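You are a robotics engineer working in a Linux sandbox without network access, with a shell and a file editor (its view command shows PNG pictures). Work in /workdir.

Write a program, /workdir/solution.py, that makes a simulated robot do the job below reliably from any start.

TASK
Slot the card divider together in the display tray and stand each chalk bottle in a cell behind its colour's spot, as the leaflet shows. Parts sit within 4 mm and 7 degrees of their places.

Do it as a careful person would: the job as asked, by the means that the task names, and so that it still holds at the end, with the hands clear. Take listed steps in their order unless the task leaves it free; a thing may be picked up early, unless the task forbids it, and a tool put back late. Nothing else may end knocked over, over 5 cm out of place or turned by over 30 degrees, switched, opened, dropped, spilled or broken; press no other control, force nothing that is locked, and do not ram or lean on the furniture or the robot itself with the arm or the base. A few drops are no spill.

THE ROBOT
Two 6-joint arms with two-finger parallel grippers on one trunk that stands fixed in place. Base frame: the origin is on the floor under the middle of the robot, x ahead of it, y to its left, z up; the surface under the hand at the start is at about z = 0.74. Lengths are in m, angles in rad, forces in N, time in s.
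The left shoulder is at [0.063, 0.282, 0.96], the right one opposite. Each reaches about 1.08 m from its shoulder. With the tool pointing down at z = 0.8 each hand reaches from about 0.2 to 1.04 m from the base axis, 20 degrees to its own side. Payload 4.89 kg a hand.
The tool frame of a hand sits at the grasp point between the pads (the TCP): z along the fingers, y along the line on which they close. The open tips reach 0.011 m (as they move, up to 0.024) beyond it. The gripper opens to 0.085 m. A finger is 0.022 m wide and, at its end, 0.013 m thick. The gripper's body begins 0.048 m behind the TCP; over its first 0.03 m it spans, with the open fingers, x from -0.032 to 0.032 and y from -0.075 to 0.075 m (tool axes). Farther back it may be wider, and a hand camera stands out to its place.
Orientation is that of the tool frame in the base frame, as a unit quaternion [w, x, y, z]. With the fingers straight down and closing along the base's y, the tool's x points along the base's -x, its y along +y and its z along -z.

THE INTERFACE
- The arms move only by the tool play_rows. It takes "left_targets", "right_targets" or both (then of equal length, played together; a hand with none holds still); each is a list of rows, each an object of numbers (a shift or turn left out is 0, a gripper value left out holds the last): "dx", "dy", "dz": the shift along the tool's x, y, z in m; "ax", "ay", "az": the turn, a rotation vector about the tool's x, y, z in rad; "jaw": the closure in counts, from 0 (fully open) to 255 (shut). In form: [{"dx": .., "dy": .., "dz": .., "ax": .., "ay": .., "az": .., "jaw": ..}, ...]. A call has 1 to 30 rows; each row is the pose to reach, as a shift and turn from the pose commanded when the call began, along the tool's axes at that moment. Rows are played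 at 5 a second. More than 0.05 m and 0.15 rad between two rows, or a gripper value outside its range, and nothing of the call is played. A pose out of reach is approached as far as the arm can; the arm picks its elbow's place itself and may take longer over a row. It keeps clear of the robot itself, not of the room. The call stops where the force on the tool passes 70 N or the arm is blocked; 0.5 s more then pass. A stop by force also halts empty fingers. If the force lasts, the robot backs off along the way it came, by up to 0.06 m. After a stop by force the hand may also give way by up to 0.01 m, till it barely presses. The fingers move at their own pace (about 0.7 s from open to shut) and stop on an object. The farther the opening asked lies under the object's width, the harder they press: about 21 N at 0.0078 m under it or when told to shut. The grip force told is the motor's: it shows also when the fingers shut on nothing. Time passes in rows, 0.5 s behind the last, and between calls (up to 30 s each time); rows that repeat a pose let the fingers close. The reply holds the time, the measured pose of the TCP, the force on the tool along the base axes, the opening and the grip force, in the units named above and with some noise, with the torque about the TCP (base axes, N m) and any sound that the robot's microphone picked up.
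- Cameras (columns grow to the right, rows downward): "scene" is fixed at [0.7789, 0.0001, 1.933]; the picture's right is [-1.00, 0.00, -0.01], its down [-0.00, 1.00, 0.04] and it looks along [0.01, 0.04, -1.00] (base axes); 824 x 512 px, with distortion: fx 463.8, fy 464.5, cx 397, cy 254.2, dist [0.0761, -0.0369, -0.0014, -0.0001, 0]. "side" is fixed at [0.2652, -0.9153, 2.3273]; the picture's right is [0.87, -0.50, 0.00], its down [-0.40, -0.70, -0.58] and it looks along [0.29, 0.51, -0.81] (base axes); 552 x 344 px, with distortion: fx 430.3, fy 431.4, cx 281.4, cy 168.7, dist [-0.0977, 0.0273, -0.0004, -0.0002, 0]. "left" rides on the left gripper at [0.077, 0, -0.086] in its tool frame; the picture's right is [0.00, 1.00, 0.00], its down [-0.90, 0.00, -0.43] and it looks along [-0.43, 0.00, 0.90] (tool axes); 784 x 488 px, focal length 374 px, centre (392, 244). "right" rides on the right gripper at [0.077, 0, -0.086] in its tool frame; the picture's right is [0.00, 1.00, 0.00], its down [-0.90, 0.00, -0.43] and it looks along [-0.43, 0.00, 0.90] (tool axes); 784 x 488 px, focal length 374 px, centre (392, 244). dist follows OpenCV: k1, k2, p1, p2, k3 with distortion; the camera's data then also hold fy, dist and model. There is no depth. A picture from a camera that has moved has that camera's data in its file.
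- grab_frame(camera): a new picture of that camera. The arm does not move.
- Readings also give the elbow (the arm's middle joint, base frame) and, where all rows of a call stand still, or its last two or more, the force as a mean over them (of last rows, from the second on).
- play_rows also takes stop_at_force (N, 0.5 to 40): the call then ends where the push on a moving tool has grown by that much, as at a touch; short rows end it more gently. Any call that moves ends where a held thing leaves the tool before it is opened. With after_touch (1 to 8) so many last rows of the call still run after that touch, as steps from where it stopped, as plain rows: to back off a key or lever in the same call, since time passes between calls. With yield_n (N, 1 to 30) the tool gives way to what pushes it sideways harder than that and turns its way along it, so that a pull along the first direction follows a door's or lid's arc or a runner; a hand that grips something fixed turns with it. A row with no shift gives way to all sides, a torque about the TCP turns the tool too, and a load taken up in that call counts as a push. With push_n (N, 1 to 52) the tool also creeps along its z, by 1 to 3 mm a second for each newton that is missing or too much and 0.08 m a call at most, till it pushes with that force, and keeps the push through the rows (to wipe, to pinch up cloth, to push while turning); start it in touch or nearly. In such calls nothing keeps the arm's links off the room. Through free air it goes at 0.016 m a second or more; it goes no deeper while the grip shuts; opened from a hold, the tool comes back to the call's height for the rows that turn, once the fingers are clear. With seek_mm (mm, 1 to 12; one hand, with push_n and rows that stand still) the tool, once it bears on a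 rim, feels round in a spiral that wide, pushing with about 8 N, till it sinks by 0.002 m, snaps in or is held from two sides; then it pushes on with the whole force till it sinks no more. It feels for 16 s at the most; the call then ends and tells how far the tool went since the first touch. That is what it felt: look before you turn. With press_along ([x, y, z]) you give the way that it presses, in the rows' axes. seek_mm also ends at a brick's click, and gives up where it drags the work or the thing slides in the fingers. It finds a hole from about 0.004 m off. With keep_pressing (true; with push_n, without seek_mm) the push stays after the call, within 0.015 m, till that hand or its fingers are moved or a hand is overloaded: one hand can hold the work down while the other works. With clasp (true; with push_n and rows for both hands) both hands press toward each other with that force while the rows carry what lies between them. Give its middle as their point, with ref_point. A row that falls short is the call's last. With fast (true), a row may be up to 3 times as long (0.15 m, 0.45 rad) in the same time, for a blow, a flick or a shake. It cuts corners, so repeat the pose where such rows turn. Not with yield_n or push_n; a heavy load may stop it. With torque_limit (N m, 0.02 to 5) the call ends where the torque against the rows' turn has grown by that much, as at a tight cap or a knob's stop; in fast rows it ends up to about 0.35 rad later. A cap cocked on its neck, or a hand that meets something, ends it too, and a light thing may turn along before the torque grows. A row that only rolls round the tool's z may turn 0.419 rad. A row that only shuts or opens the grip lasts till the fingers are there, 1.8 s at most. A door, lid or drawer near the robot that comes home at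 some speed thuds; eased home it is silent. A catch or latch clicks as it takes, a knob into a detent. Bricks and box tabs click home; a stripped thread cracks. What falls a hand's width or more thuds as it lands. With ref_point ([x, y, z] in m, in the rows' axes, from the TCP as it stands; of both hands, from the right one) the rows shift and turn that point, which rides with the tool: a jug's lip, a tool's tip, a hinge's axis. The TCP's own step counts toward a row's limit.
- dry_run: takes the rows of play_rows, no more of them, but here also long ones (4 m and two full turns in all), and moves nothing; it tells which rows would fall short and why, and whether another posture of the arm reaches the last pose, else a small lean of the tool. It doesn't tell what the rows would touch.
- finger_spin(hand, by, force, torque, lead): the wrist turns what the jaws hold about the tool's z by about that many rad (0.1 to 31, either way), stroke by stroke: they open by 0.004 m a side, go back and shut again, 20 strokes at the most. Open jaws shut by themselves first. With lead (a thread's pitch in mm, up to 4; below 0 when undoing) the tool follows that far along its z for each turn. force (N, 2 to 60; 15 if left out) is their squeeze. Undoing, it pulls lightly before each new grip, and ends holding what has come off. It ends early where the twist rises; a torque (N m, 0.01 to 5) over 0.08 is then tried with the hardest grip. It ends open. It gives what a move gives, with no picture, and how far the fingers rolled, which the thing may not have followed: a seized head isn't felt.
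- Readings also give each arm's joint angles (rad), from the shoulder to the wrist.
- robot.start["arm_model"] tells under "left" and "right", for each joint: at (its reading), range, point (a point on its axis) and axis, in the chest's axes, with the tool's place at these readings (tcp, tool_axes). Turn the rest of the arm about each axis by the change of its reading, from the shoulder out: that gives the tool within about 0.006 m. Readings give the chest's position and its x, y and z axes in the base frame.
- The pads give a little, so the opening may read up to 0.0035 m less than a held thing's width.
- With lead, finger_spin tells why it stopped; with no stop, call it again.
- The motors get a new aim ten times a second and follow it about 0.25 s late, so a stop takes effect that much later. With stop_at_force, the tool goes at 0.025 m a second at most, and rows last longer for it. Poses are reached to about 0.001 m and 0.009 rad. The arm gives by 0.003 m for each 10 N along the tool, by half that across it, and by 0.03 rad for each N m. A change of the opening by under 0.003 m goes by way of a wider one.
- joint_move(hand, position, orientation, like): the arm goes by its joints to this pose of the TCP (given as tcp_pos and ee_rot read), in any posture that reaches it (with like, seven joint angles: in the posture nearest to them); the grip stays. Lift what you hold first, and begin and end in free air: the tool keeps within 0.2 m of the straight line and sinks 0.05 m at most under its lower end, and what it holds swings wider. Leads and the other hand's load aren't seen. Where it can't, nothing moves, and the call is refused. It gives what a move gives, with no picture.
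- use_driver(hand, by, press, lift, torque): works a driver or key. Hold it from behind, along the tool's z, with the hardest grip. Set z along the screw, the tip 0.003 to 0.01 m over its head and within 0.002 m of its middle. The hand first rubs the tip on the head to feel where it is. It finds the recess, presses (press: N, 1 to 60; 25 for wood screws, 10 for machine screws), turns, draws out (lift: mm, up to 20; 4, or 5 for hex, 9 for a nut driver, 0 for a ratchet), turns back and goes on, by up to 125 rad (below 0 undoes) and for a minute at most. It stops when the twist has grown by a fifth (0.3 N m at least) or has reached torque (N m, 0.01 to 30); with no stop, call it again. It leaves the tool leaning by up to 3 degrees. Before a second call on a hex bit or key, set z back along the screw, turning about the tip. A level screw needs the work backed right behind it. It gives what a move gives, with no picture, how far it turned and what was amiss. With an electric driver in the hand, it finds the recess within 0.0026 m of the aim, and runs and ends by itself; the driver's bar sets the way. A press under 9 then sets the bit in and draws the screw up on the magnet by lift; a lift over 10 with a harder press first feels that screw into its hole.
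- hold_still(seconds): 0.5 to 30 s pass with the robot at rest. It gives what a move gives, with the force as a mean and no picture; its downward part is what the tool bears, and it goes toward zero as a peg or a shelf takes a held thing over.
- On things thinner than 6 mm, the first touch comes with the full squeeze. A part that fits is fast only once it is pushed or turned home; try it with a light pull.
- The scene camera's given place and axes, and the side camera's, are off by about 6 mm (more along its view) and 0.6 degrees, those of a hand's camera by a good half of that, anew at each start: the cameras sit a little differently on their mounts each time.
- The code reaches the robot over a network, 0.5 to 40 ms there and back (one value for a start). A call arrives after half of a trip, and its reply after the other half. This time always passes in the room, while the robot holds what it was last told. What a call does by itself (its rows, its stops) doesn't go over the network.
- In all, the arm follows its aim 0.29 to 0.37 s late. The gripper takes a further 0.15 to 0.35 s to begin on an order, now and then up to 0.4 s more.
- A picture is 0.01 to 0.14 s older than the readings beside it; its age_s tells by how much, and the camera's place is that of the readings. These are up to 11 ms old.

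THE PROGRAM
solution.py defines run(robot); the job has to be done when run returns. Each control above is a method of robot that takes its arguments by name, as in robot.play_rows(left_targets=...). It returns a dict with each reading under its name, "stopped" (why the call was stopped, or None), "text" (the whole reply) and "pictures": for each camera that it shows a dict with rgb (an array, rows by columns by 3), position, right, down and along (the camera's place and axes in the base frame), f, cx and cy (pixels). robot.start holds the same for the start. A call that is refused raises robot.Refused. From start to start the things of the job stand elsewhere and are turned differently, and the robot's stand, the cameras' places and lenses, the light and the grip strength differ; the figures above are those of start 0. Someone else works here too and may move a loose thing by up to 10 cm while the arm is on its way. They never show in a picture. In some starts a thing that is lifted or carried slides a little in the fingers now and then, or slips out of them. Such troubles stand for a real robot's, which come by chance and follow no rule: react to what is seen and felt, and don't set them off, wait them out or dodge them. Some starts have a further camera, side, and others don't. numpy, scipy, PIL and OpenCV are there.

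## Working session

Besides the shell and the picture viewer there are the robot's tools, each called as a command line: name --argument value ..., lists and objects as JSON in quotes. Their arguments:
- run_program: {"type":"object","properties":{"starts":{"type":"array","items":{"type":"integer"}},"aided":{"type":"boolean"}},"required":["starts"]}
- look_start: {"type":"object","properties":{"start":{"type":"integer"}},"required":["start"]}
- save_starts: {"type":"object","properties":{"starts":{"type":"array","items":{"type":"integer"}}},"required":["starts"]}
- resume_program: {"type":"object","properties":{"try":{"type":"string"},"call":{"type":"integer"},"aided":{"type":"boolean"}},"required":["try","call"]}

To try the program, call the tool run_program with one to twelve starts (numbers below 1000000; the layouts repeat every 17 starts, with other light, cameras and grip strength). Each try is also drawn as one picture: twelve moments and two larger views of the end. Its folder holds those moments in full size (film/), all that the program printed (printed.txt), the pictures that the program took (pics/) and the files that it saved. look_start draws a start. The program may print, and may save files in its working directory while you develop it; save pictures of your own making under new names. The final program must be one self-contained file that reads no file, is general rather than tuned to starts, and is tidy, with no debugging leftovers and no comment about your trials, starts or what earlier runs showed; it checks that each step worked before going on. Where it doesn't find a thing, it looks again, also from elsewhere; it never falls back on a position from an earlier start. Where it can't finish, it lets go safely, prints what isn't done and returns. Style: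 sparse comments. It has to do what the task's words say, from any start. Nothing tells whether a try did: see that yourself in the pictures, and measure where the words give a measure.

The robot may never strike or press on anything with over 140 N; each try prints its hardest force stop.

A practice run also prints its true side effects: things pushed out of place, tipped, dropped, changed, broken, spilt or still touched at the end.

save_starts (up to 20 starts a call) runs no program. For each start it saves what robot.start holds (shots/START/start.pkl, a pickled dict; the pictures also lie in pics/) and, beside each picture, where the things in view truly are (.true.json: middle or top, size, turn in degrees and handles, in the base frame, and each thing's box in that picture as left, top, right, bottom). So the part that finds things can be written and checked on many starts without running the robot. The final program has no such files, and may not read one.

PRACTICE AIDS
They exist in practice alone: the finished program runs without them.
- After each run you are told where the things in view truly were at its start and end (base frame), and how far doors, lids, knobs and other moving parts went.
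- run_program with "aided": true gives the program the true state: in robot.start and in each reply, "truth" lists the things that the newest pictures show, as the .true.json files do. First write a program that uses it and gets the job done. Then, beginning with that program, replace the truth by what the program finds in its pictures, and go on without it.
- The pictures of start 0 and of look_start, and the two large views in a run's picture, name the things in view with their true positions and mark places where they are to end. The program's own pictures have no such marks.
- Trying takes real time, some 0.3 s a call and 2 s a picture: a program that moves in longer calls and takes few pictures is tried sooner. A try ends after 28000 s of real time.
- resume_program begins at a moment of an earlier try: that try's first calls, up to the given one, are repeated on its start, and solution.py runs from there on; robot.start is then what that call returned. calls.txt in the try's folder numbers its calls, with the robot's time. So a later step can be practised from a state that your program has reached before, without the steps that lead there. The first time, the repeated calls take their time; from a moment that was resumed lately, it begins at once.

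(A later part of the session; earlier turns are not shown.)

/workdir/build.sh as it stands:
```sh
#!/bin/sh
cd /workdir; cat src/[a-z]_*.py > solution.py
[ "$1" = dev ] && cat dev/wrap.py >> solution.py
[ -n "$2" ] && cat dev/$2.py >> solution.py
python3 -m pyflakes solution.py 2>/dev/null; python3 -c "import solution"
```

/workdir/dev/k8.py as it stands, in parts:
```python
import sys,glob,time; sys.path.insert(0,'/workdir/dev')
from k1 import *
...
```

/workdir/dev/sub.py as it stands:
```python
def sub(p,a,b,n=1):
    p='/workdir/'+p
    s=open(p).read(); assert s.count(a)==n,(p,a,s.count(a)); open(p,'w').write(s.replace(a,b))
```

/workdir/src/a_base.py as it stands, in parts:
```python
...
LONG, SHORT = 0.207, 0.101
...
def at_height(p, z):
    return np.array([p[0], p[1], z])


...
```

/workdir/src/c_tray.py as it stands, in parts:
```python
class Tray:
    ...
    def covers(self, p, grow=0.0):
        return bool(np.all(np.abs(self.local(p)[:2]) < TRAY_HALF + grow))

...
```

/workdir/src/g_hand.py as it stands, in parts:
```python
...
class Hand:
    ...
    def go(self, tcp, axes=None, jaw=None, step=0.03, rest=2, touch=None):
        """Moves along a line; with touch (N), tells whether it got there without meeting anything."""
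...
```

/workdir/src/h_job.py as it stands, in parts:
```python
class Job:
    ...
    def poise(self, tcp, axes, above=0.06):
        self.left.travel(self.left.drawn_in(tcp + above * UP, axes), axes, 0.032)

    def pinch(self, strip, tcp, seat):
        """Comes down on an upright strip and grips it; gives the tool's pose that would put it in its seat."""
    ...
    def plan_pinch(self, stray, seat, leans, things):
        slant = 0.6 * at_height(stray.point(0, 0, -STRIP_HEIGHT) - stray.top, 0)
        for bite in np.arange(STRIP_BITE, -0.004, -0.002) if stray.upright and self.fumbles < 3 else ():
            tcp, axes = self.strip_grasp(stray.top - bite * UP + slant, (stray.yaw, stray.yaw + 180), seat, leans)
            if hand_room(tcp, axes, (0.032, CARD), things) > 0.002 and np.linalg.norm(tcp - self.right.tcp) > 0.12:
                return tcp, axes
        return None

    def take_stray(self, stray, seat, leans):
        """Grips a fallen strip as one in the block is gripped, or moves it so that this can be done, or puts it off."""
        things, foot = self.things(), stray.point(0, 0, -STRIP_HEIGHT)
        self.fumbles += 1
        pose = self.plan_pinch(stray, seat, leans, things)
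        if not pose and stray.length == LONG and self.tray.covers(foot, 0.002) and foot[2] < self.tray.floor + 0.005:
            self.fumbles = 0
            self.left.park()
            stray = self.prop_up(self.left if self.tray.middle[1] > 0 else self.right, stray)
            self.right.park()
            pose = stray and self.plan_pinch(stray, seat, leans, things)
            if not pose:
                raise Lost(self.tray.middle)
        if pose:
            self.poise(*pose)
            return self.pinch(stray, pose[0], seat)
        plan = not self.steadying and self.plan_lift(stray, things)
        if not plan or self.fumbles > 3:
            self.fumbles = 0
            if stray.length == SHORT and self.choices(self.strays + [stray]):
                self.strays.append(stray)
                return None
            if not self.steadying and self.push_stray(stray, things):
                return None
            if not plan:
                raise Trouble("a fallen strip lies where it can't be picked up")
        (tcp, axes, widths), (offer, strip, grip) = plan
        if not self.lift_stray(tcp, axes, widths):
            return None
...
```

run_program --starts '[8,25,12,14]' --aided true

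```text
start 8: the program ran to its end; ended at 646 s after 262 calls; force stops 0; side effects: none; picture: runs/058_start8/film.png
truly, at the start (base frame, m): long divider strip middle [0.919, 0.151, 0.783], turned -79.0 degrees; short divider strip middle [0.757, 0.12, 0.783], turned -79.0 degrees; short divider strip middle [0.811, 0.13, 0.783], turned -79.0 degrees; short divider strip middle [0.865, 0.141, 0.783], turned -79.0 degrees; red chalk bottle middle [0.886, -0.536, 0.795], turned 128.0 degrees; red chalk bottle middle [0.756, -0.512, 0.795], turned 19.0 degrees; yellow chalk bottle middle [0.717, -0.308, 0.795], turned -107.0 degrees; yellow chalk bottle middle [1.064, -0.362, 0.795], turned -81.0 degrees; blue chalk bottle middle [0.812, -0.33, 0.795], turned -79.0 degrees; blue chalk bottle middle [0.889, -0.444, 0.795], turned 69.0 degrees; green chalk bottle middle [0.971, -0.318, 0.795], turned -163.0 degrees; green chalk bottle middle [0.775, -0.41, 0.795], turned -69.0 degrees; grooved block middle [0.838, 0.135, 0.752], turned -79.0 degrees; display tray middle [0.84, -0.1, 0.775], turned -90.0 degrees
truly, at the end (base frame, m): long divider strip middle [0.84, -0.101, 0.785], turned -90.0 degrees; short divider strip middle [0.84, -0.048, 0.785], turned 0.0 degrees; short divider strip middle [0.811, 0.13, 0.783], turned -79.0 degrees; short divider strip middle [0.865, 0.141, 0.783], turned -79.0 degrees; red chalk bottle middle [0.886, -0.536, 0.795], turned 128.0 degrees; red chalk bottle middle [0.756, -0.512, 0.795], turned 19.0 degrees; yellow chalk bottle middle [0.717, -0.308, 0.795], turned -107.0 degrees; yellow chalk bottle middle [1.064, -0.362, 0.795], turned -81.0 degrees; blue chalk bottle middle [0.812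, -0.33, 0.795], turned -79.0 degrees; blue chalk bottle middle [0.889, -0.444, 0.795], turned 69.0 degrees; green chalk bottle middle [0.971, -0.318, 0.795], turned -163.0 degrees; green chalk bottle middle [0.775, -0.41, 0.795], turned -69.0 degrees
DROPPED [([0.856, -0.101, 0.751], -90.0, 90)]
LOST 338.0 call 135 set_long_strip/carry_strip [ 0.7942 -0.0954  0.9307]
search prop search prop search search prop search prop search
Not finished: practice ends here. Still to place: 2 of the 4 strips and 8 of the 8 bottles.

start 25: the program ran to its end; ended at 1421 s after 635 calls; force stops 0; side effects: none; picture: runs/058_start25/film.png
truly, at the start (base frame, m): long divider strip middle [0.919, 0.151, 0.783], turned -79.0 degrees; short divider strip middle [0.757, 0.12, 0.783], turned -79.0 degrees; short divider strip middle [0.811, 0.13, 0.783], turned -79.0 degrees; short divider strip middle [0.865, 0.141, 0.783], turned -79.0 degrees; red chalk bottle middle [0.886, -0.536, 0.795], turned 128.0 degrees; red chalk bottle middle [0.756, -0.512, 0.795], turned 19.0 degrees; yellow chalk bottle middle [0.717, -0.308, 0.795], turned -107.0 degrees; yellow chalk bottle middle [1.064, -0.362, 0.795], turned -81.0 degrees; blue chalk bottle middle [0.812, -0.33, 0.795], turned -79.0 degrees; blue chalk bottle middle [0.889, -0.444, 0.795], turned 69.0 degrees; green chalk bottle middle [0.971, -0.318, 0.795], turned -163.0 degrees; green chalk bottle middle [0.775, -0.41, 0.795], turned -69.0 degrees; grooved block middle [0.838, 0.135, 0.752], turned -79.0 degrees
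truly, at the end (base frame, m): long divider strip middle [0.859, -0.098, 0.766], turned -88.0 degrees; short divider strip middle [0.756, 0.125, 0.783], turned -78.0 degrees; short divider strip middle [0.811, 0.13, 0.783], turned -79.0 degrees; short divider strip middle [0.865, 0.141, 0.783], turned -79.0 degrees; red chalk bottle middle [0.886, -0.536, 0.795], turned 128.0 degrees; red chalk bottle middle [0.756, -0.512, 0.795], turned 19.0 degrees; yellow chalk bottle middle [0.717, -0.308, 0.795], turned -107.0 degrees; yellow chalk bottle middle [1.064, -0.362, 0.795], turned -81.0 degrees; blue chalk bottle middle [0.812, -0.33, 0.795], turned -79.0 degrees; blue chalk bottle middle [0.889, -0.444, 0.795], turned 69.0 degrees; green chalk bottle middle [0.971, -0.318, 0.795], turned -163.0 degrees; green chalk bottle middle [0.775, -0.41, 0.795], turned -69.0 degrees
DROPPED [([0.87, -0.1, 0.779], -90.0, 38)]
NUDGED set_short_strip/carry_strip/lower 17 False
NUDGED set_short_strip/carry_strip/lower 17 False
NUDGED set_short_strip/carry_strip/lower 17 False
NUDGED set_short_strip/carry_strip/lower 17 False
NUDGED set_short_strip/carry_strip/lower 15 True
NUDGED set_short_strip/carry_strip/lower 13 False
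NUDGED set_short_strip/carry_strip/lower 15 True
NUDGED set_short_strip/carry_strip/lower 13 False
NUDGED set_short_strip/carry_strip/lower 13 False
search prop search prop search search search search search search search search search search search search search
Not finished: a strip could not be brought to its place. Still to place: 3 of the 4 strips and 8 of the 8 bottles.

start 12: the program ran to its end; ended at 432 s after 175 calls; force stops 0; side effects: none; picture: runs/058_start12/film.png
truly, at the start (base frame, m): long divider strip middle [0.97, 0.273, 0.783], turned -56.0 degrees; short divider strip middle [0.833, 0.182, 0.783], turned -56.0 degrees; short divider strip middle [0.878, 0.212, 0.783], turned -56.0 degrees; short divider strip middle [0.924, 0.243, 0.783], turned -56.0 degrees; red chalk bottle middle [0.856, -0.47, 0.795], turned 142.0 degrees; red chalk bottle middle [0.775, -0.458, 0.795], turned 14.0 degrees; yellow chalk bottle middle [0.679, -0.226, 0.795], turned -107.0 degrees; yellow chalk bottle middle [0.918, -0.35, 0.795], turned -140.0 degrees; blue chalk bottle middle [0.769, -0.267, 0.795], turned 36.0 degrees; blue chalk bottle middle [0.828, -0.361, 0.795], turned 59.0 degrees; green chalk bottle middle [0.957, -0.272, 0.795], turned 158.0 degrees; green chalk bottle middle [0.706, -0.393, 0.795], turned 79.0 degrees; display tray middle [0.79, -0.05, 0.775], turned -90.0 degrees
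truly, at the end (base frame, m): long divider strip middle [0.79, -0.049, 0.785], turned -90.0 degrees; short divider strip middle [0.79, 0.004, 0.785], turned 0.0 degrees; short divider strip middle [0.878, 0.212, 0.783], turned -56.0 degrees; short divider strip middle [0.924, 0.242, 0.783], turned -56.0 degrees; red chalk bottle middle [0.856, -0.47, 0.795], turned 142.0 degrees; red chalk bottle middle [0.775, -0.458, 0.795], turned 14.0 degrees; yellow chalk bottle middle [0.679, -0.226, 0.795], turned -107.0 degrees; yellow chalk bottle middle [0.918, -0.35, 0.795], turned -140.0 degrees; blue chalk bottle middle [0.769, -0.267, 0.795], turned 36.0 degrees; blue chalk bottle middle [0.828, -0.361, 0.795], turned 59.0 degrees; green chalk bottle middle [0.957, -0.272, 0.795], turned 158.0 degrees; green chalk bottle middle [0.706, -0.393, 0.795], turned 79.0 degrees
DROPPED [([0.805, -0.051, 0.751], -90.0, 90)]
search prop search prop search
Not finished: practice ends here. Still to place: 2 of the 4 strips and 8 of the 8 bottles.

start 14: the program ran to its end; ended at 425 s after 173 calls; force stops 0; side effects: none; picture: runs/058_start14/film.png
truly, at the start (base frame, m): long divider strip middle [0.807, 0.271, 0.783], turned -84.0 degrees; short divider strip middle [0.643, 0.254, 0.783], turned -84.0 degrees; short divider strip middle [0.698, 0.26, 0.783], turned -84.0 degrees; short divider strip middle [0.752, 0.266, 0.783], turned -84.0 degrees; red chalk bottle middle [0.78, -0.472, 0.795], turned 178.0 degrees; red chalk bottle middle [0.646, -0.457, 0.795], turned 16.0 degrees; yellow chalk bottle middle [0.614, -0.25, 0.795], turned -92.0 degrees; yellow chalk bottle middle [0.939, -0.318, 0.795], turned -147.0 degrees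; blue chalk bottle middle [0.753, -0.256, 0.795], turned 63.0 degrees; blue chalk bottle middle [0.839, -0.394, 0.795], turned 65.0 degrees; green chalk bottle middle [0.735, -0.342, 0.795], turned 175.0 degrees; green chalk bottle middle [0.654, -0.346, 0.795], turned -30.0 degrees; grooved block middle [0.725, 0.263, 0.752], turned -84.0 degrees; display tray middle [0.74, -0.05, 0.775], turned -90.0 degrees
truly, at the end (base frame, m): long divider strip middle [0.739, -0.05, 0.785], turned -90.0 degrees; short divider strip middle [0.739, 0.004, 0.785], turned 0.0 degrees; short divider strip middle [0.697, 0.26, 0.783], turned -84.0 degrees; short divider strip middle [0.751, 0.265, 0.783], turned -84.0 degrees; red chalk bottle middle [0.78, -0.472, 0.795], turned 178.0 degrees; red chalk bottle middle [0.646, -0.457, 0.795], turned 16.0 degrees; yellow chalk bottle middle [0.614, -0.25, 0.795], turned -92.0 degrees; yellow chalk bottle middle [0.939, -0.318, 0.795], turned -147.0 degrees; blue chalk bottle middle [0.753, -0.256, 0.795], turned 63.0 degrees; blue chalk bottle middle [0.839, -0.394, 0.795], turned 65.0 degrees; green chalk bottle middle [0.735, -0.342, 0.795], turned 175.0 degrees; green chalk bottle middle [0.654, -0.346, 0.795], turned -30.0 degrees; grooved block middle [0.724, 0.263, 0.752], turned -84.0 degrees
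DROPPED [([0.725, -0.05, 0.751], -90.0, 90)]
search prop search prop search
Not finished: practice ends here. Still to place: 2 of the 4 strips and 8 of the 8 bottles.
```

```bash
cd /workdir; grep -v "^>> search" runs/058_start25/log.txt | sed -e "s/, ('short'.*//" | cut -c1-250 | head -60
```

```text
call 38 set_long_strip/carry_strip/take_strip/pinch grip True 0.0025
grip 104.1 long divider strip 0.0025 32.9 [-79.  20.  -0.] [ 9.2 -0.3 32.6]
call 41 feel set_long_strip/carry_strip aim [ 0.8399 -0.097   0.8137] thing ([0.84, -0.1, 0.884], -90.0, 0, [0.849, 0.919]) tcp [ 0.8401 -0.0975  0.9181]
MOVED 115.4 set_long_strip/carry_strip/feel_down long divider strip [0.853, -0.1, 0.843] [0.87, -0.1, 0.779] -90.0 -90.0 38 R [0.6194, -0.4497, 1.0394] L [0.8446, -0.0975, 0.8758]
DROPPED call 46 [([0.87, -0.1, 0.779], -90.0, 38)]
<< search_strip call 63 Strip(207 mid [ 0.8702 -0.1     0.7786] yaw 90 pitch 0 tilt 38) [('long ', [0.87, -0.1, 0.779], -90.0, 38)
>> prop_up call 65 (<<run_path>.Hand object at 0x7f5bbf09f390>, Strip(207 mid [ 0.8702 -0.1     0.7786] yaw 90 pitch 0 tilt 38))
STOP 177.6 set_long_strip/carry_strip/take_stray/prop_up stopped in row 29 (right hand): the force on the t L [0.6196, 0.4499, 1.04] R [0.8312, -0.1004, 0.7745]
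STOP 180.0 set_long_strip/carry_strip/take_stray/prop_up stopped in row 9 (right hand): the force on the to L [0.6196, 0.4499, 1.04] R [0.8436, -0.1007, 0.7753]
MOVED 180.0 set_long_strip/carry_strip/take_stray/prop_up long divider strip [0.87, -0.1, 0.779] [0.877, -0.101, 0.781] -90.0 -90.0 31 R [0.8436, -0.1007, 0.7753] L [0.6196, 0.4499, 1.04]
<< prop_up call 70 Strip(207 mid [ 0.8763 -0.1     0.7809] yaw 90 pitch 0 tilt 31) [('long ', [0.876, -0.1, 0.781], -90.0, 31)
<< search_strip call 90 Strip(207 mid [ 0.8764 -0.1     0.7809] yaw 90 pitch 0 tilt 31) [('long ', [0.876, -0.1, 0.781], -90.0, 31)
>> prop_up call 92 (<<run_path>.Hand object at 0x7f5bbf09f390>, Strip(207 mid [ 0.8764 -0.1     0.7809] yaw 90 pitch 0 tilt 31))
STOP 251.8 set_long_strip/carry_strip/take_stray/prop_up stopped in row 29 (right hand): the force on the t L [0.62, 0.4491, 1.0395] R [0.8396, -0.1001, 0.7746]
MOVED 255.9 set_long_strip/carry_strip/take_stray/prop_up long divider strip [0.877, -0.101, 0.781] [0.887, -0.101, 0.785] -90.0 -90.0 11 R [0.8667, -0.0999, 0.7761] L [0.62, 0.4491, 1.0395]
<< prop_up call 97 Strip(207 mid [ 0.8871 -0.1     0.7848] yaw 90 pitch 0 tilt 10) [('long ', [0.887, -0.101, 0.785], -90.0, 11)
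call 104 set_long_strip/carry_strip/take_stray/pinch grip True 0.0032
grip 281.7 long divider strip 0.0032 33.6 [-90.  30.   6.] [18.5 -1.3 45.5]
MOVED 284.1 set_long_strip/carry_strip display tray [0.84, -0.1, 0.775] [0.858, -0.103, 0.79] -90.0 -88.0 13 R [0.6198, -0.4496, 1.0402] L [0.8842, -0.0942, 0.933]
call 107 feel set_long_strip/carry_strip aim [ 0.8399 -0.0938  0.8307] thing ([0.84, -0.1, 0.885], -90.0, 1, [0.849, 0.921]) tcp [ 0.8398 -0.0934  0.9339]
STOP 294.1 set_long_strip/carry_strip/feel_down/feel_down stopped in row 26 (left hand): the force on the to L [0.8404, -0.0942, 0.8416] R [0.6198, -0.4496, 1.0402]
   felt True calls 1 above 0.0109 [0.5, 0.4, 0.3]
call 114 set_long_strip grip True 0.0028
grip 309.2 long divider strip 0.0028 32.5 [90.  0.  0.] [-84.9   0.2  29.9]
STRIP None [  4.1   0.6   0.1 -89.7  -0.1] true (array([ 0.1, -0. ,  7.9]), -90.0, 0)
call 129 set_short_strip/carry_strip/take_strip/pinch grip True 0.0033
grip 338.2 short divider strip 0.0033 32.7 [-79.  10.   0.] [ 4.5 -0.2 35.1]
call 132 feel set_short_strip/carry_strip/lower aim [ 0.839  -0.0464  0.8676] thing ([0.84, -0.047, 0.884], 0.0, 1, [0.849, 0.92]) tcp [ 0.8391 -0.0469  0.9197]
STOP 350.9 set_short_strip/carry_strip/lower/feel_down/feel_down stopped in row 16 (left hand): the force on the to L [0.8385, -0.0466, 0.8727] R [0.8401, -0.1847, 0.8228]
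STOP 353.9 set_short_strip/carry_strip/lower/feel_down/feel_down stopped in row 5 (left hand): the force on the too L [0.8396, -0.0472, 0.8727] R [0.8401, -0.1846, 0.8229]
STOP 356.9 set_short_strip/carry_strip/lower/feel_down/feel_down stopped in row 4 (left hand): the force on the too L [0.8366, -0.0474, 0.8727] R [0.8401, -0.1846, 0.8228]
STOP 359.9 set_short_strip/carry_strip/lower/feel_down/feel_down stopped in row 4 (left hand): the force on the too L [0.838, -0.0456, 0.8726] R [0.8402, -0.1845, 0.8229]
STOP 362.7 set_short_strip/carry_strip/lower/feel_down/feel_down stopped in row 4 (left hand): the force on the too L [0.8382, -0.0483, 0.8726] R [0.84, -0.1852, 0.8227]
STOP 365.8 set_short_strip/carry_strip/lower/feel_down/feel_down stopped in row 5 (left hand): the force on the too L [0.8418, -0.047, 0.8724] R [0.84, -0.1852, 0.8225]
STOP 369.0 set_short_strip/carry_strip/lower/feel_down/feel_down stopped in row 5 (left hand): the force on the too L [0.8356, -0.0467, 0.8723] R [0.84, -0.1852, 0.8226]
STOP 372.5 set_short_strip/carry_strip/lower/feel_down/feel_down stopped in row 5 (left hand): the force on the too L [0.8431, -0.0465, 0.872] R [0.84, -0.1852, 0.8226]
STOP 375.9 set_short_strip/carry_strip/lower/feel_down/feel_down stopped in row 4 (left hand): the force on the too L [0.8336, -0.0466, 0.8723] R [0.84, -0.1852, 0.8226]
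   felt False calls 17 above 0.0047 [-0.2, 1.2, 1.4]
NUDGED set_short_strip/carry_strip/lower 17 False
STOP 388.9 set_short_strip/carry_strip stopped in row 19 (left hand): the force on the to L [0.7562, 0.1212, 0.8342] R [0.84, -0.1853, 0.8225]
MOVED 392.6 set_short_strip/carry_strip short divider strip [0.756, 0.119, 0.799] [0.757, 0.12, 0.783] -79.0 -79.0 0 R [0.84, -0.1852, 0.8225] L [0.7561, 0.121, 0.9046]
<< search_strip call 160 Strip(101 mid [0.7571 0.1201 0.783 ] yaw -79 pitch 0 tilt 0) [('long ', [0.84, -0.1, 0.793], -90.0, 0)
MOVED 406.8 set_short_strip/carry_strip/take_stray/poise display tray [0.858, -0.103, 0.79] [0.856, -0.099, 0.787] -88.0 -89.0 13 R [0.84, -0.1852, 0.8225] L [0.7571, 0.1219, 0.9198]
call 164 set_short_strip/carry_strip/take_stray/pinch grip True 0.0026
grip 413.9 short divider strip 0.0026 32.9 [-79.  10.  -0.] [ 3.9  0.1 33.6]
call 167 feel set_short_strip/carry_strip/lower aim [ 0.8392 -0.0464  0.8669] thing ([0.841, -0.046, 0.885], 0.0, 1, [0.85, 0.921]) tcp [ 0.8392 -0.0463  0.9193]
STOP 426.7 set_short_strip/carry_strip/lower/feel_down/feel_down stopped in row 16 (left hand): the force on the to L [0.839, -0.0464, 0.8714] R [0.84, -0.1853, 0.8226]
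STOP 429.7 set_short_strip/carry_strip/lower/feel_down/feel_down stopped in row 4 (left hand): the force on the too L [0.84, -0.0464, 0.8712] R [0.84, -0.1852, 0.8226]
STOP 432.8 set_short_strip/carry_strip/lower/feel_down/feel_down stopped in row 5 (left hand): the force on the too L [0.8374, -0.0464, 0.8713] R [0.84, -0.1851, 0.8227]
STOP 435.9 set_short_strip/carry_strip/lower/feel_down/feel_down stopped in row 5 (left hand): the force on the too L [0.8387, -0.0452, 0.8713] R [0.84, -0.1852, 0.8226]
STOP 438.9 set_short_strip/carry_strip/lower/feel_down/feel_down stopped in row 5 (left hand): the force on the too L [0.8387, -0.0482, 0.8712] R [0.84, -0.1852, 0.8226]
STOP 442.0 set_short_strip/carry_strip/lower/feel_down/feel_down stopped in row 5 (left hand): the force on the too L [0.8419, -0.047, 0.8712] R [0.84, -0.1852, 0.8225]
STOP 445.2 set_short_strip/carry_strip/lower/feel_down/feel_down stopped in row 5 (left hand): the force on the too L [0.8357, -0.0471, 0.8711] R [0.84, -0.1852, 0.8226]
STOP 448.6 set_short_strip/carry_strip/lower/feel_down/feel_down stopped in row 4 (left hand): the force on the too L [0.8431, -0.0472, 0.8712] R [0.84, -0.1852, 0.8227]
STOP 451.8 set_short_strip/carry_strip/lower/feel_down/feel_down stopped in row 3 (left hand): the force on the too L [0.8342, -0.047, 0.8716] R [0.84, -0.1853, 0.8226]
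   felt False calls 17 above 0.0047 [-0.3, -0.5, 1.1]
NUDGED set_short_strip/carry_strip/lower 17 False
STOP 465.9 set_short_strip/carry_strip stopped in row 23 (left hand): the force on the to L [0.7566, 0.122, 0.8169] R [0.84, -0.1852, 0.8225]
<< search_strip call 195 Strip(101 mid [0.757  0.12   0.7825] yaw -79 pitch 0 tilt 0) [('long ', [0.84, -0.1, 0.793], -90.0, 0)
call 199 set_short_strip/carry_strip/take_stray/pinch grip True 0.0025
```

```bash
cd /workdir; python3 - <<'E'
import sys; sys.path.insert(0,'/workdir/dev')
from sub import sub
p='src/h_job.py'
sub(p,'''        self.fumbles += 1
        pose = self.plan_pinch(stray, seat, leans, things)
        if not pose and stray.length == LONG and self.tray.covers(foot, 0.002) and foot[2] < self.tray.floor + 0.005:
''','''        sunk = stray.length == LONG and self.tray.covers(foot, 0.002) and foot[2] < self.tray.floor + 0.005
        self.fumbles += 1
        pose = self.plan_pinch(stray, seat, leans, things)
        if sunk and not pose:
''')
sub(p,'''            self.poise(*pose)
            return self.pinch(stray, pose[0], seat)
''','''            self.poise(*pose)
            pose = self.pinch(stray, pose[0], seat)
            if sunk and pose:
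                # Lifted along a wall, it could take the light tray with it.
                self.left.go(self.left.aim + 0.3 * at_height(self.tray.middle - stray.top, 0.01), step=0.004)
            return pose
''')
E
./build.sh dev drop5; awk 'length>120{print FILENAME": "FNR}' src/*.py
```

```text
(no output)
```

run_program --starts '[25,26,42,16]' --aided true

```text
start 25: the program ran to its end; ended at 460 s after 177 calls; force stops 0; side effects: none; picture: runs/059_start25/film.png
truly, at the start (base frame, m): long divider strip middle [0.919, 0.151, 0.783], turned -79.0 degrees; short divider strip middle [0.757, 0.12, 0.783], turned -79.0 degrees; short divider strip middle [0.811, 0.13, 0.783], turned -79.0 degrees; short divider strip middle [0.865, 0.141, 0.783], turned -79.0 degrees; red chalk bottle middle [0.886, -0.536, 0.795], turned 128.0 degrees; red chalk bottle middle [0.756, -0.512, 0.795], turned 19.0 degrees; yellow chalk bottle middle [0.717, -0.308, 0.795], turned -107.0 degrees; yellow chalk bottle middle [1.064, -0.362, 0.795], turned -81.0 degrees; blue chalk bottle middle [0.812, -0.33, 0.795], turned -79.0 degrees; blue chalk bottle middle [0.889, -0.444, 0.795], turned 69.0 degrees; green chalk bottle middle [0.971, -0.318, 0.795], turned -163.0 degrees; green chalk bottle middle [0.775, -0.41, 0.795], turned -69.0 degrees; grooved block middle [0.838, 0.135, 0.752], turned -79.0 degrees
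truly, at the end (base frame, m): long divider strip middle [0.84, -0.099, 0.785], turned -90.0 degrees; short divider strip middle [0.84, -0.046, 0.785], turned 0.0 degrees; short divider strip middle [0.811, 0.13, 0.783], turned -79.0 degrees; short divider strip middle [0.865, 0.141, 0.783], turned -79.0 degrees; red chalk bottle middle [0.886, -0.536, 0.795], turned 128.0 degrees; red chalk bottle middle [0.756, -0.512, 0.795], turned 19.0 degrees; yellow chalk bottle middle [0.717, -0.308, 0.795], turned -107.0 degrees; yellow chalk bottle middle [1.064, -0.362, 0.795], turned -81.0 degrees; blue chalk bottle middle [0.812, -0.33, 0.795], turned -79.0 degrees; blue chalk bottle middle [0.889, -0.444, 0.795], turned 69.0 degrees; green chalk bottle middle [0.971, -0.318, 0.795], turned -163.0 degrees; green chalk bottle middle [0.775, -0.41, 0.795], turned -69.0 degrees
DROPPED [([0.868, -0.1, 0.778], -90.0, 39)]
search prop search prop search prop
Not finished: practice ends here. Still to place: 2 of the 4 strips and 8 of the 8 bottles.

start 26: the program ran to its end; ended at 1067 s after 423 calls; force stops 0; side effects: none; picture: runs/059_start26/film.png
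truly, at the start (base frame, m): long divider strip middle [0.995, 0.373, 0.783], turned -110.0 degrees; short divider strip middle [0.84, 0.428, 0.783], turned -110.0 degrees; short divider strip middle [0.892, 0.409, 0.783], turned -110.0 degrees; short divider strip middle [0.943, 0.391, 0.783], turned -110.0 degrees; red chalk bottle middle [0.883, -0.351, 0.795], turned -11.0 degrees; red chalk bottle middle [0.721, -0.35, 0.795], turned 21.0 degrees; yellow chalk bottle middle [0.759, -0.128, 0.795], turned -105.0 degrees; yellow chalk bottle middle [0.964, -0.28, 0.795], turned -116.0 degrees; blue chalk bottle middle [0.838, -0.15, 0.795], turned 37.0 degrees; blue chalk bottle middle [0.856, -0.26, 0.795], turned 111.0 degrees; green chalk bottle middle [0.988, -0.117, 0.795], turned -146.0 degrees; green chalk bottle middle [0.746, -0.267, 0.795], turned -78.0 degrees
truly, at the end (base frame, m): long divider strip middle [0.853, 0.05, 0.751], turned 90.0 degrees; short divider strip middle [0.842, 0.428, 0.783], turned -110.0 degrees; short divider strip middle [0.893, 0.409, 0.783], turned -110.0 degrees; short divider strip middle [0.945, 0.39, 0.783], turned -110.0 degrees; red chalk bottle middle [0.883, -0.351, 0.795], turned -11.0 degrees; red chalk bottle middle [0.721, -0.35, 0.795], turned 21.0 degrees; yellow chalk bottle middle [0.759, -0.128, 0.795], turned -105.0 degrees; yellow chalk bottle middle [0.964, -0.28, 0.795], turned -116.0 degrees; blue chalk bottle middle [0.838, -0.15, 0.795], turned 37.0 degrees; blue chalk bottle middle [0.856, -0.26, 0.795], turned 111.0 degrees; green chalk bottle middle [0.988, -0.117, 0.795], turned -146.0 degrees; green chalk bottle middle [0.746, -0.267, 0.795], turned -78.0 degrees; grooved block middle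 [0.919, 0.4, 0.752], turned -110.0 degrees
DROPPED [([0.825, 0.05, 0.751], 90.0, 90)]
search prop search prop search prop search prop search prop search prop search prop search prop search prop search prop search prop search prop search prop
Not finished: a strip could not be brought to its place. Still to place: 4 of the 4 strips and 8 of the 8 bottles.

start 42: the program ran to its end; ended at 450 s after 182 calls; force stops 0; side effects: none; picture: runs/059_start42/film.png
truly, at the start (base frame, m): long divider strip middle [0.919, 0.151, 0.783], turned -79.0 degrees; short divider strip middle [0.757, 0.119, 0.783], turned -79.0 degrees; short divider strip middle [0.811, 0.13, 0.783], turned -79.0 degrees; short divider strip middle [0.865, 0.14, 0.783], turned -79.0 degrees; red chalk bottle middle [0.886, -0.537, 0.795], turned 128.0 degrees; red chalk bottle middle [0.756, -0.512, 0.795], turned 19.0 degrees; yellow chalk bottle middle [0.717, -0.308, 0.795], turned -107.0 degrees; yellow chalk bottle middle [1.064, -0.363, 0.795], turned -81.0 degrees; blue chalk bottle middle [0.812, -0.33, 0.795], turned -79.0 degrees; blue chalk bottle middle [0.889, -0.445, 0.795], turned 68.0 degrees; green chalk bottle middle [0.971, -0.318, 0.795], turned -163.0 degrees; green chalk bottle middle [0.775, -0.41, 0.795], turned -69.0 degrees; grooved block middle [0.838, 0.135, 0.752], turned -79.0 degrees; display tray middle [0.84, -0.1, 0.775], turned -90.0 degrees
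truly, at the end (base frame, m): long divider strip middle [0.84, -0.1, 0.785], turned -90.0 degrees; short divider strip middle [0.841, -0.046, 0.785], turned 0.0 degrees; short divider strip middle [0.811, 0.13, 0.783], turned -79.0 degrees; short divider strip middle [0.865, 0.14, 0.783], turned -79.0 degrees; red chalk bottle middle [0.886, -0.537, 0.795], turned 128.0 degrees; red chalk bottle middle [0.756, -0.512, 0.795], turned 19.0 degrees; yellow chalk bottle middle [0.717, -0.308, 0.795], turned -107.0 degrees; yellow chalk bottle middle [1.064, -0.363, 0.795], turned -81.0 degrees; blue chalk bottle middle [0.812, -0.33, 0.795], turned -79.0 degrees; blue chalk bottle middle [0.889, -0.445, 0.795], turned 68.0 degrees; green chalk bottle middle [0.971, -0.318, 0.795], turned -163.0 degrees; green chalk bottle middle [0.775, -0.41, 0.795], turned -69.0 degrees
DROPPED [([0.825, -0.1, 0.751], -90.0, 90)]
search prop search prop search
Not finished: practice ends here. Still to place: 2 of the 4 strips and 8 of the 8 bottles.

start 16: the program ran to its end; ended at 666 s after 269 calls; force stops 0; side effects: none; picture: runs/059_start16/film.png
truly, at the start (base frame, m): long divider strip middle [0.899, 0.194, 0.783], turned -68.0 degrees; short divider strip middle [0.746, 0.133, 0.783], turned -68.0 degrees; short divider strip middle [0.797, 0.153, 0.783], turned -68.0 degrees; short divider strip middle [0.848, 0.173, 0.783], turned -68.0 degrees; red chalk bottle middle [0.743, -0.529, 0.795], turned 159.0 degrees; red chalk bottle middle [0.661, -0.52, 0.795], turned 14.0 degrees; yellow chalk bottle middle [0.655, -0.333, 0.795], turned 27.0 degrees; yellow chalk bottle middle [0.878, -0.447, 0.795], turned -149.0 degrees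; blue chalk bottle middle [0.743, -0.307, 0.795], turned 119.0 degrees; blue chalk bottle middle [0.733, -0.416, 0.795], turned 90.0 degrees; green chalk bottle middle [0.905, -0.302, 0.795], turned 167.0 degrees; green chalk bottle middle [0.636, -0.43, 0.795], turned -36.0 degrees; display tray middle [0.74, -0.1, 0.775], turned -90.0 degrees
truly, at the end (base frame, m): long divider strip middle [0.74, -0.101, 0.785], turned -90.0 degrees; short divider strip middle [0.74, -0.047, 0.785], turned 0.0 degrees; short divider strip middle [0.797, 0.153, 0.783], turned -68.0 degrees; short divider strip middle [0.848, 0.173, 0.783], turned -68.0 degrees; red chalk bottle middle [0.743, -0.529, 0.795], turned 159.0 degrees; red chalk bottle middle [0.661, -0.52, 0.795], turned 14.0 degrees; yellow chalk bottle middle [0.655, -0.333, 0.795], turned 27.0 degrees; yellow chalk bottle middle [0.878, -0.447, 0.795], turned -149.0 degrees; blue chalk bottle middle [0.743, -0.307, 0.795], turned 119.0 degrees; blue chalk bottle middle [0.733, -0.416, 0.795], turned 90.0 degrees; green chalk bottle middle [0.905, -0.302, 0.795], turned 167.0 degrees; green chalk bottle middle [0.636, -0.43, 0.795], turned -36.0 degrees
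DROPPED [([0.725, -0.1, 0.751], -90.0, 90)]
LOST 340.7 call 137 set_long_strip/carry_strip/feel_down/feel_down [ 0.7404 -0.0978  0.9076]
search prop search prop search search prop search prop search
Not finished: practice ends here. Still to place: 2 of the 4 strips and 8 of the 8 bottles.
```

```bash
cd /workdir; grep -v "^>> " runs/059_start26/log.txt | sed -e "s/, ('short'.*//; s#set_long_strip/carry_strip/##; s/R \[0.6[12][0-9]*, -0.4[45][0-9]*, 1.0[0-9]*\]//" | cut -c1-200 | head -48
```

```text
call 40 take_strip/pinch grip True 0.0031
grip 102.2 long divider strip 0.0031 39.6 [70. 25. -3.] [11.5  0.1 31.9]
call 44 feel set_long_strip/carry_strip aim [0.84   0.0528 0.815 ] thing ([0.839, 0.049, 0.886], 90.0, 0, [0.851, 0.921]) tcp [0.8395 0.0528 0.9198]
MOVED 118.1 feel_down long divider strip [0.835, 0.051, 0.835] [0.825, 0.05, 0.751] 90.0 90.0 90  L [0.8293, 0.0548, 0.8678]
DROPPED call 49 [([0.825, 0.05, 0.751], 90.0, 90)]
<< search_strip call 65 Strip(207 mid [0.825  0.0498 0.7515] yaw -90 pitch 0 tilt 90) [('long ', [0.825, 0.05, 0.751], 90.0, 90)
STOP 172.5 take_stray/prop_up stopped in row 6 (left hand): the force on the too L [0.821, 0.0464, 0.7786] 
MOVED 176.1 take_stray/prop_up long divider strip [0.825, 0.05, 0.751] [0.849, 0.05, 0.751] 90.0 90.0 90  L [0.8525, 0.047, 0.7782]
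STOP 180.7 take_stray/prop_up stopped in row 6 (left hand): the force on the too L [0.8211, 0.0462, 0.7786] 
MOVED 184.3 take_stray/prop_up long divider strip [0.849, 0.05, 0.751] [0.858, 0.049, 0.751] 90.0 90.0 90  L [0.8532, 0.0462, 0.778]
STOP 188.9 take_stray/prop_up stopped in row 6 (left hand): the force on the too L [0.8203, 0.0467, 0.7774] 
<< prop_up call 80 None [('long ', [0.858, 0.049, 0.751], 90.0, 90)
<< search_strip call 98 Strip(207 mid [0.857  0.0498 0.7515] yaw -90 pitch 0 tilt 90) [('long ', [0.858, 0.049, 0.751], 90.0, 90)
STOP 247.2 take_stray/prop_up stopped in row 29 (left hand): the force on the to L [0.8105, 0.0504, 0.775] 
STOP 248.9 take_stray/prop_up stopped in row 5 (left hand): the force on the too L [0.8148, 0.0503, 0.775] 
MOVED 253.5 take_stray/prop_up long divider strip [0.858, 0.049, 0.751] [0.869, 0.049, 0.778] 90.0 90.0 39  L [0.8374, 0.05, 0.8232]
MOVED 257.5 take_stray/prop_up long divider strip [0.869, 0.049, 0.778] [0.885, 0.049, 0.785] 90.0 90.0 11  L [0.8661, 0.0503, 0.8207]
MOVED 264.4 take_stray/prop_up long divider strip [0.885, 0.049, 0.785] [0.873, 0.049, 0.781] 90.0 90.0 30  L [0.8443, 0.0526, 0.8194]
<< prop_up call 108 None [('long ', [0.873, 0.049, 0.781], 90.0, 30)
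MOVED 267.1 set_long_strip/carry_strip long divider strip [0.873, 0.049, 0.781] [0.853, 0.049, 0.751] 90.0 90.0 90  L [0.8445, 0.0536, 0.8598]
<< search_strip call 126 Strip(207 mid [0.853  0.0498 0.7515] yaw -90 pitch 0 tilt 90) [('long ', [0.853, 0.049, 0.751], 90.0, 90)
STOP 317.8 take_stray/prop_up stopped in row 29 (left hand): the force on the to L [0.8048, 0.0496, 0.7749] 
STOP 320.1 take_stray/prop_up stopped in row 9 (left hand): the force on the too L [0.8151, 0.0499, 0.7757] 
MOVED 320.1 take_stray/prop_up long divider strip [0.853, 0.049, 0.751] [0.858, 0.049, 0.751] 90.0 90.0 90  L [0.8151, 0.0499, 0.7757]
MOVED 324.8 take_stray/prop_up long divider strip [0.858, 0.049, 0.751] [0.867, 0.049, 0.776] 90.0 90.0 44  L [0.8354, 0.0495, 0.8255]
MOVED 328.7 take_stray/prop_up long divider strip [0.867, 0.049, 0.776] [0.884, 0.049, 0.785] 90.0 90.0 12  L [0.8643, 0.0504, 0.8208]
MOVED 335.5 take_stray/prop_up long divider strip [0.884, 0.049, 0.785] [0.873, 0.049, 0.781] 90.0 90.0 31  L [0.8439, 0.0525, 0.8211]
<< prop_up call 136 None [('long ', [0.873, 0.049, 0.781], 90.0, 31)
MOVED 338.1 set_long_strip/carry_strip long divider strip [0.873, 0.049, 0.781] [0.853, 0.049, 0.751] 90.0 90.0 90  L [0.8436, 0.0521, 0.8595]
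<< search_strip call 154 Strip(207 mid [0.853  0.0498 0.7515] yaw -90 pitch 0 tilt 90) [('long ', [0.853, 0.049, 0.751], 90.0, 90)
STOP 389.3 take_stray/prop_up stopped in row 30 (left hand): the force on the to L [0.8062, 0.0506, 0.7751] 
STOP 391.4 take_stray/prop_up stopped in row 7 (left hand): the force on the too L [0.8148, 0.0502, 0.7752] 
MOVED 391.4 take_stray/prop_up long divider strip [0.853, 0.049, 0.751] [0.858, 0.049, 0.751] 90.0 90.0 90  L [0.8148, 0.0502, 0.7752]
MOVED 396.0 take_stray/prop_up long divider strip [0.858, 0.049, 0.751] [0.869, 0.049, 0.777] 90.0 90.0 41  L [0.8361, 0.0502, 0.8237]
MOVED 400.0 take_stray/prop_up long divider strip [0.869, 0.049, 0.777] [0.884, 0.049, 0.785] 90.0 90.0 12  L [0.8649, 0.0497, 0.8203]
MOVED 407.2 take_stray/prop_up long divider strip [0.884, 0.049, 0.785] [0.874, 0.049, 0.781] 90.0 90.0 30  L [0.845, 0.0528, 0.8209]
<< prop_up call 164 None [('long ', [0.874, 0.049, 0.781], 90.0, 30)
MOVED 409.9 set_long_strip/carry_strip long divider strip [0.874, 0.049, 0.781] [0.854, 0.049, 0.751] 90.0 90.0 90  L [0.8454, 0.0531, 0.8596]
<< search_strip call 182 Strip(207 mid [0.855  0.0498 0.7515] yaw -90 pitch 0 tilt 90) [('long ', [0.854, 0.049, 0.751], 90.0, 90)
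STOP 461.2 take_stray/prop_up stopped in row 30 (left hand): the force on the to L [0.8065, 0.0494, 0.775] 
STOP 463.4 take_stray/prop_up stopped in row 8 (left hand): the force on the too L [0.8148, 0.05, 0.7751] 
MOVED 468.1 take_stray/prop_up long divider strip [0.854, 0.049, 0.751] [0.869, 0.049, 0.778] 90.0 90.0 39  L [0.8377, 0.05, 0.8236]
MOVED 472.0 take_stray/prop_up long divider strip [0.869, 0.049, 0.778] [0.884, 0.049, 0.785] 90.0 90.0 12  L [0.8643, 0.0495, 0.8213]
MOVED 478.8 take_stray/prop_up long divider strip [0.884, 0.049, 0.785] [0.874, 0.049, 0.781] 90.0 90.0 30  L [0.8453, 0.0518, 0.8189]
<< prop_up call 192 None [('long ', [0.874, 0.049, 0.781], 90.0, 30)
MOVED 481.5 set_long_strip/carry_strip long divider strip [0.874, 0.049, 0.781] [0.853, 0.049, 0.751] 90.0 90.0 90  L [0.8458, 0.0515, 0.8592]
<< search_strip call 210 Strip(207 mid [0.853  0.0498 0.7515] yaw -90 pitch 0 tilt 90) [('long ', [0.853, 0.049, 0.751], 90.0, 90)
STOP 533.3 take_stray/prop_up stopped in row 30 (left hand): the force on the to L [0.8049, 0.0496, 0.775] 
```

```bash
cd /workdir; rm -rf src_v5; cp -r src src_v5; ./build.sh dev drop_bottles
```

```text
(no output)
```

run_program --starts '[4,9,12]' --aided true

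```text
start 4: the program ran to its end; ended at 846 s after 379 calls; force stops 0; side effects: none; picture: runs/060_start4/film.png
truly, at the start (base frame, m): long divider strip middle [0.869, 0.178, 0.783], turned -104.0 degrees; short divider strip middle [0.709, 0.219, 0.783], turned -104.0 degrees; short divider strip middle [0.762, 0.205, 0.783], turned -104.0 degrees; short divider strip middle [0.816, 0.192, 0.783], turned -104.0 degrees; red chalk bottle middle [0.827, -0.587, 0.795], turned 133.0 degrees; red chalk bottle middle [0.719, -0.582, 0.795], turned 10.0 degrees; yellow chalk bottle middle [0.658, -0.359, 0.795], turned -52.0 degrees; yellow chalk bottle middle [0.868, -0.497, 0.795], turned -105.0 degrees; blue chalk bottle middle [0.735, -0.385, 0.795], turned 75.0 degrees; blue chalk bottle middle [0.777, -0.475, 0.795], turned 90.0 degrees; green chalk bottle middle [0.923, -0.314, 0.795], turned 93.0 degrees; green chalk bottle middle [0.638, -0.446, 0.795], turned -147.0 degrees; grooved block middle [0.789, 0.198, 0.752], turned -104.0 degrees; display tray middle [0.74, -0.15, 0.775], turned -90.0 degrees
truly, at the end (base frame, m): long divider strip middle [0.869, 0.178, 0.783], turned -104.0 degrees; short divider strip middle [0.709, 0.219, 0.783], turned -104.0 degrees; short divider strip middle [0.762, 0.205, 0.783], turned -104.0 degrees; short divider strip middle [0.816, 0.192, 0.783], turned -104.0 degrees; red chalk bottle middle [0.765, -0.071, 0.805], turned -160.0 degrees; red chalk bottle middle [0.712, -0.07, 0.805], turned -102.0 degrees; yellow chalk bottle middle [0.766, -0.124, 0.805], turned -33.0 degrees; yellow chalk bottle middle [0.712, -0.123, 0.805], turned -55.0 degrees; blue chalk bottle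 middle [0.765, -0.177, 0.805], turned 121.0 degrees; blue chalk bottle middle [0.712, -0.176, 0.805], turned 114.0 degrees; green chalk bottle middle [0.767, -0.23, 0.805], turned -45.0 degrees; green chalk bottle middle [0.713, -0.23, 0.805], turned -41.0 degrees; grooved block middle [0.789, 0.198, 0.752], turned -104.0 degrees; display tray middle [0.74, -0.15, 0.775], turned -90.0 degrees
right:gL right:rL right:yL right:yL right:gL
The divider is built and all bottles stand in their cells.

start 9: the program ran to its end; ended at 840 s after 384 calls; force stops 0; side effects: dt green0 was dropped, not set down; dt yellow0 was dropped, not set down; dt yellow1 was dropped, not set down; dt red1 was dropped, not set down; picture: runs/060_start9/film.png
truly, at the start (base frame, m): long divider strip middle [0.995, 0.373, 0.783], turned -110.0 degrees; short divider strip middle [0.84, 0.428, 0.783], turned -110.0 degrees; short divider strip middle [0.892, 0.409, 0.783], turned -110.0 degrees; short divider strip middle [0.943, 0.391, 0.783], turned -110.0 degrees; red chalk bottle middle [0.883, -0.351, 0.795], turned -11.0 degrees; red chalk bottle middle [0.721, -0.35, 0.795], turned 21.0 degrees; yellow chalk bottle middle [0.759, -0.128, 0.795], turned -105.0 degrees; yellow chalk bottle middle [0.964, -0.28, 0.795], turned -116.0 degrees; blue chalk bottle middle [0.838, -0.15, 0.795], turned 37.0 degrees; blue chalk bottle middle [0.856, -0.26, 0.795], turned 111.0 degrees; green chalk bottle middle [0.988, -0.117, 0.795], turned -146.0 degrees; green chalk bottle middle [0.746, -0.267, 0.795], turned -78.0 degrees; display tray middle [0.84, 0.05, 0.775], turned -90.0 degrees
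truly, at the end (base frame, m): long divider strip middle [0.995, 0.373, 0.783], turned -110.0 degrees; short divider strip middle [0.84, 0.428, 0.783], turned -110.0 degrees; short divider strip middle [0.892, 0.409, 0.783], turned -110.0 degrees; short divider strip middle [0.943, 0.391, 0.783], turned -110.0 degrees; red chalk bottle middle [0.866, 0.13, 0.805], turned 17.0 degrees; red chalk bottle middle [0.814, 0.13, 0.805], turned -174.0 degrees; yellow chalk bottle middle [0.813, 0.077, 0.805], turned 27.0 degrees; yellow chalk bottle middle [0.866, 0.076, 0.805], turned -29.0 degrees; blue chalk bottle middle [0.867, 0.023, 0.805], turned 77.0 degrees; blue chalk bottle middle [0.814, 0.023, 0.805], turned 131.0 degrees; green chalk bottle middle [0.813, -0.03, 0.805], turned -31.0 degrees; green chalk bottle middle [0.866, -0.029, 0.805], turned -62.0 degrees; grooved block middle [0.918, 0.4, 0.752], turned -110.0 degrees
right:yL right:rL right:gL right:gL right:yL
The divider is built and all bottles stand in their cells.

start 12: the program ran to its end; ended at 1401 s after 629 calls; force stops 0; side effects: none; picture: runs/060_start12/film.png
truly, at the start (base frame, m): long divider strip middle [0.97, 0.273, 0.783], turned -56.0 degrees; short divider strip middle [0.833, 0.182, 0.783], turned -56.0 degrees; short divider strip middle [0.878, 0.212, 0.783], turned -56.0 degrees; short divider strip middle [0.924, 0.243, 0.783], turned -56.0 degrees; red chalk bottle middle [0.856, -0.47, 0.795], turned 142.0 degrees; red chalk bottle middle [0.775, -0.458, 0.795], turned 14.0 degrees; yellow chalk bottle middle [0.679, -0.226, 0.795], turned -107.0 degrees; yellow chalk bottle middle [0.918, -0.35, 0.795], turned -140.0 degrees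; blue chalk bottle middle [0.769, -0.267, 0.795], turned 36.0 degrees; blue chalk bottle middle [0.828, -0.361, 0.795], turned 59.0 degrees; green chalk bottle middle [0.957, -0.272, 0.795], turned 158.0 degrees; green chalk bottle middle [0.706, -0.393, 0.795], turned 79.0 degrees; display tray middle [0.79, -0.05, 0.775], turned -90.0 degrees
truly, at the end (base frame, m): long divider strip middle [0.97, 0.273, 0.783], turned -56.0 degrees; short divider strip middle [0.833, 0.182, 0.783], turned -56.0 degrees; short divider strip middle [0.878, 0.212, 0.783], turned -56.0 degrees; short divider strip middle [0.924, 0.243, 0.783], turned -56.0 degrees; red chalk bottle middle [0.816, 0.03, 0.805], turned 177.0 degrees; red chalk bottle middle [0.763, 0.03, 0.805], turned 60.0 degrees; yellow chalk bottle middle [0.816, -0.023, 0.805], turned -164.0 degrees; yellow chalk bottle middle [0.763, -0.025, 0.805], turned -116.0 degrees; blue chalk bottle middle [0.818, -0.077, 0.805], turned 79.0 degrees; blue chalk bottle middle [0.762, -0.078, 0.805], turned 148.0 degrees; green chalk bottle middle [0.763, -0.129, 0.805], turned -125.0 degrees; green chalk bottle middle [0.816, -0.13, 0.805], turned 100.0 degrees
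OFFCELL (1, 1) [1.1 1.5]
OFFCELL (1, 0) [ 1.2 -1.4]
OFFCELL (1, 3) [-1.5 -1.9]
wide right:yF wide right:rL right:bL right:bL right:gL right:gL right:yL right:bL right:bL right:bL right:bL
The divider is built and all bottles stand in their cells.
```

```bash
cd /workdir; ./build.sh; cp solution.py dev/solution_v5.py; md5sum solution.py; wc -l solution.py; awk 'length>120{print FNR}' solution.py; grep -n "truth\|open(\|pickle\|print(\|#" solution.py; python3 - <<'E'
import ast,re,collections
s=open('/workdir/solution.py').read(); t=ast.parse(s)
words=collections.Counter(re.findall(r'[A-Za-z_]\w*',s))
for n in ast.walk(t):
    if isinstance(n,(ast.FunctionDef,ast.ClassDef)) and words[n.name]<2 and not n.name.startswith('__'): print('unused def',n.name)
    if isinstance(n,ast.FunctionDef):
        used={m.id for m in ast.walk(n) if isinstance(m,ast.Name) and isinstance(m.ctx,ast.Load)}
        for a in n.args.args:
            if a.arg not in used and a.arg!='self': print('unused arg',n.name,a.arg)
        for m in ast.walk(n):
            if isinstance(m,ast.Name) and isinstance(m.ctx,ast.Store) and m.id not in used and m.id!='_': print('unused var',n.name,m.id)
for n in t.body:
    if isinstance(n,ast.Assign):
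        for m in ast.walk(n.targets[0]):
            if isinstance(m,ast.Name) and words[m.id]<2: print('unused const',m.id)
print([i for i,l in enumerate(s.split('\n')) if l!=l.rstrip()], [m.start() for m in re.finditer(r'\n{4,}',s)])
E
```

```text
b2b92631614d2e5d2dd0acf412939a4a  solution.py
1925 solution.py
32:# A bottle's parts, as (height, radius).
41:# Grasps are planned for a point on the pads, this far beyond the TCP.
44:# Any lower, and the pads' ends catch on the cap's lower edge.
151:# Hue as the angle of (log red/green, log blue/green), its leeway, and the least and most chroma.
1123:        # The camera's given axes are finer than the tool's reading, but are skewed against it.
1178:                print(f"The {hand.side} hand could not be taken clear.")
1200:    # The tray
1233:    # The divider
1306:            # A strip that leans in its groove is gripped over the groove, so that the fingers right it.
1357:        # It can't stand alone, so the right hand holds it until a short strip crosses it.
1464:    # Fallen strips
1521:                # Lifted along a wall, it could take the light tray with it.
1548:            # Pads that come askew swing the strip into line with them.
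1581:        # Across its width, a strip is only caught if the fingertips bear on what it lies on.
1687:            # Quick strokes with one corner of the fingers drag it along best.
1706:            # Squeezed into the corner, the strip clings to the finger with its free edge and swings up with it.
1714:    # The bottles
1835:        # What blocks the tray goes first; a fallen bottle waits till there is more room around it.
1922:        print("The divider is built and all bottles stand in their cells.")
1924:        print(f"Not finished: {trouble}. Still to place: {' and '.join(job.undone()) or 'nothing'}.")
unused def run
unused arg response along
[] [26379, 44289]
```

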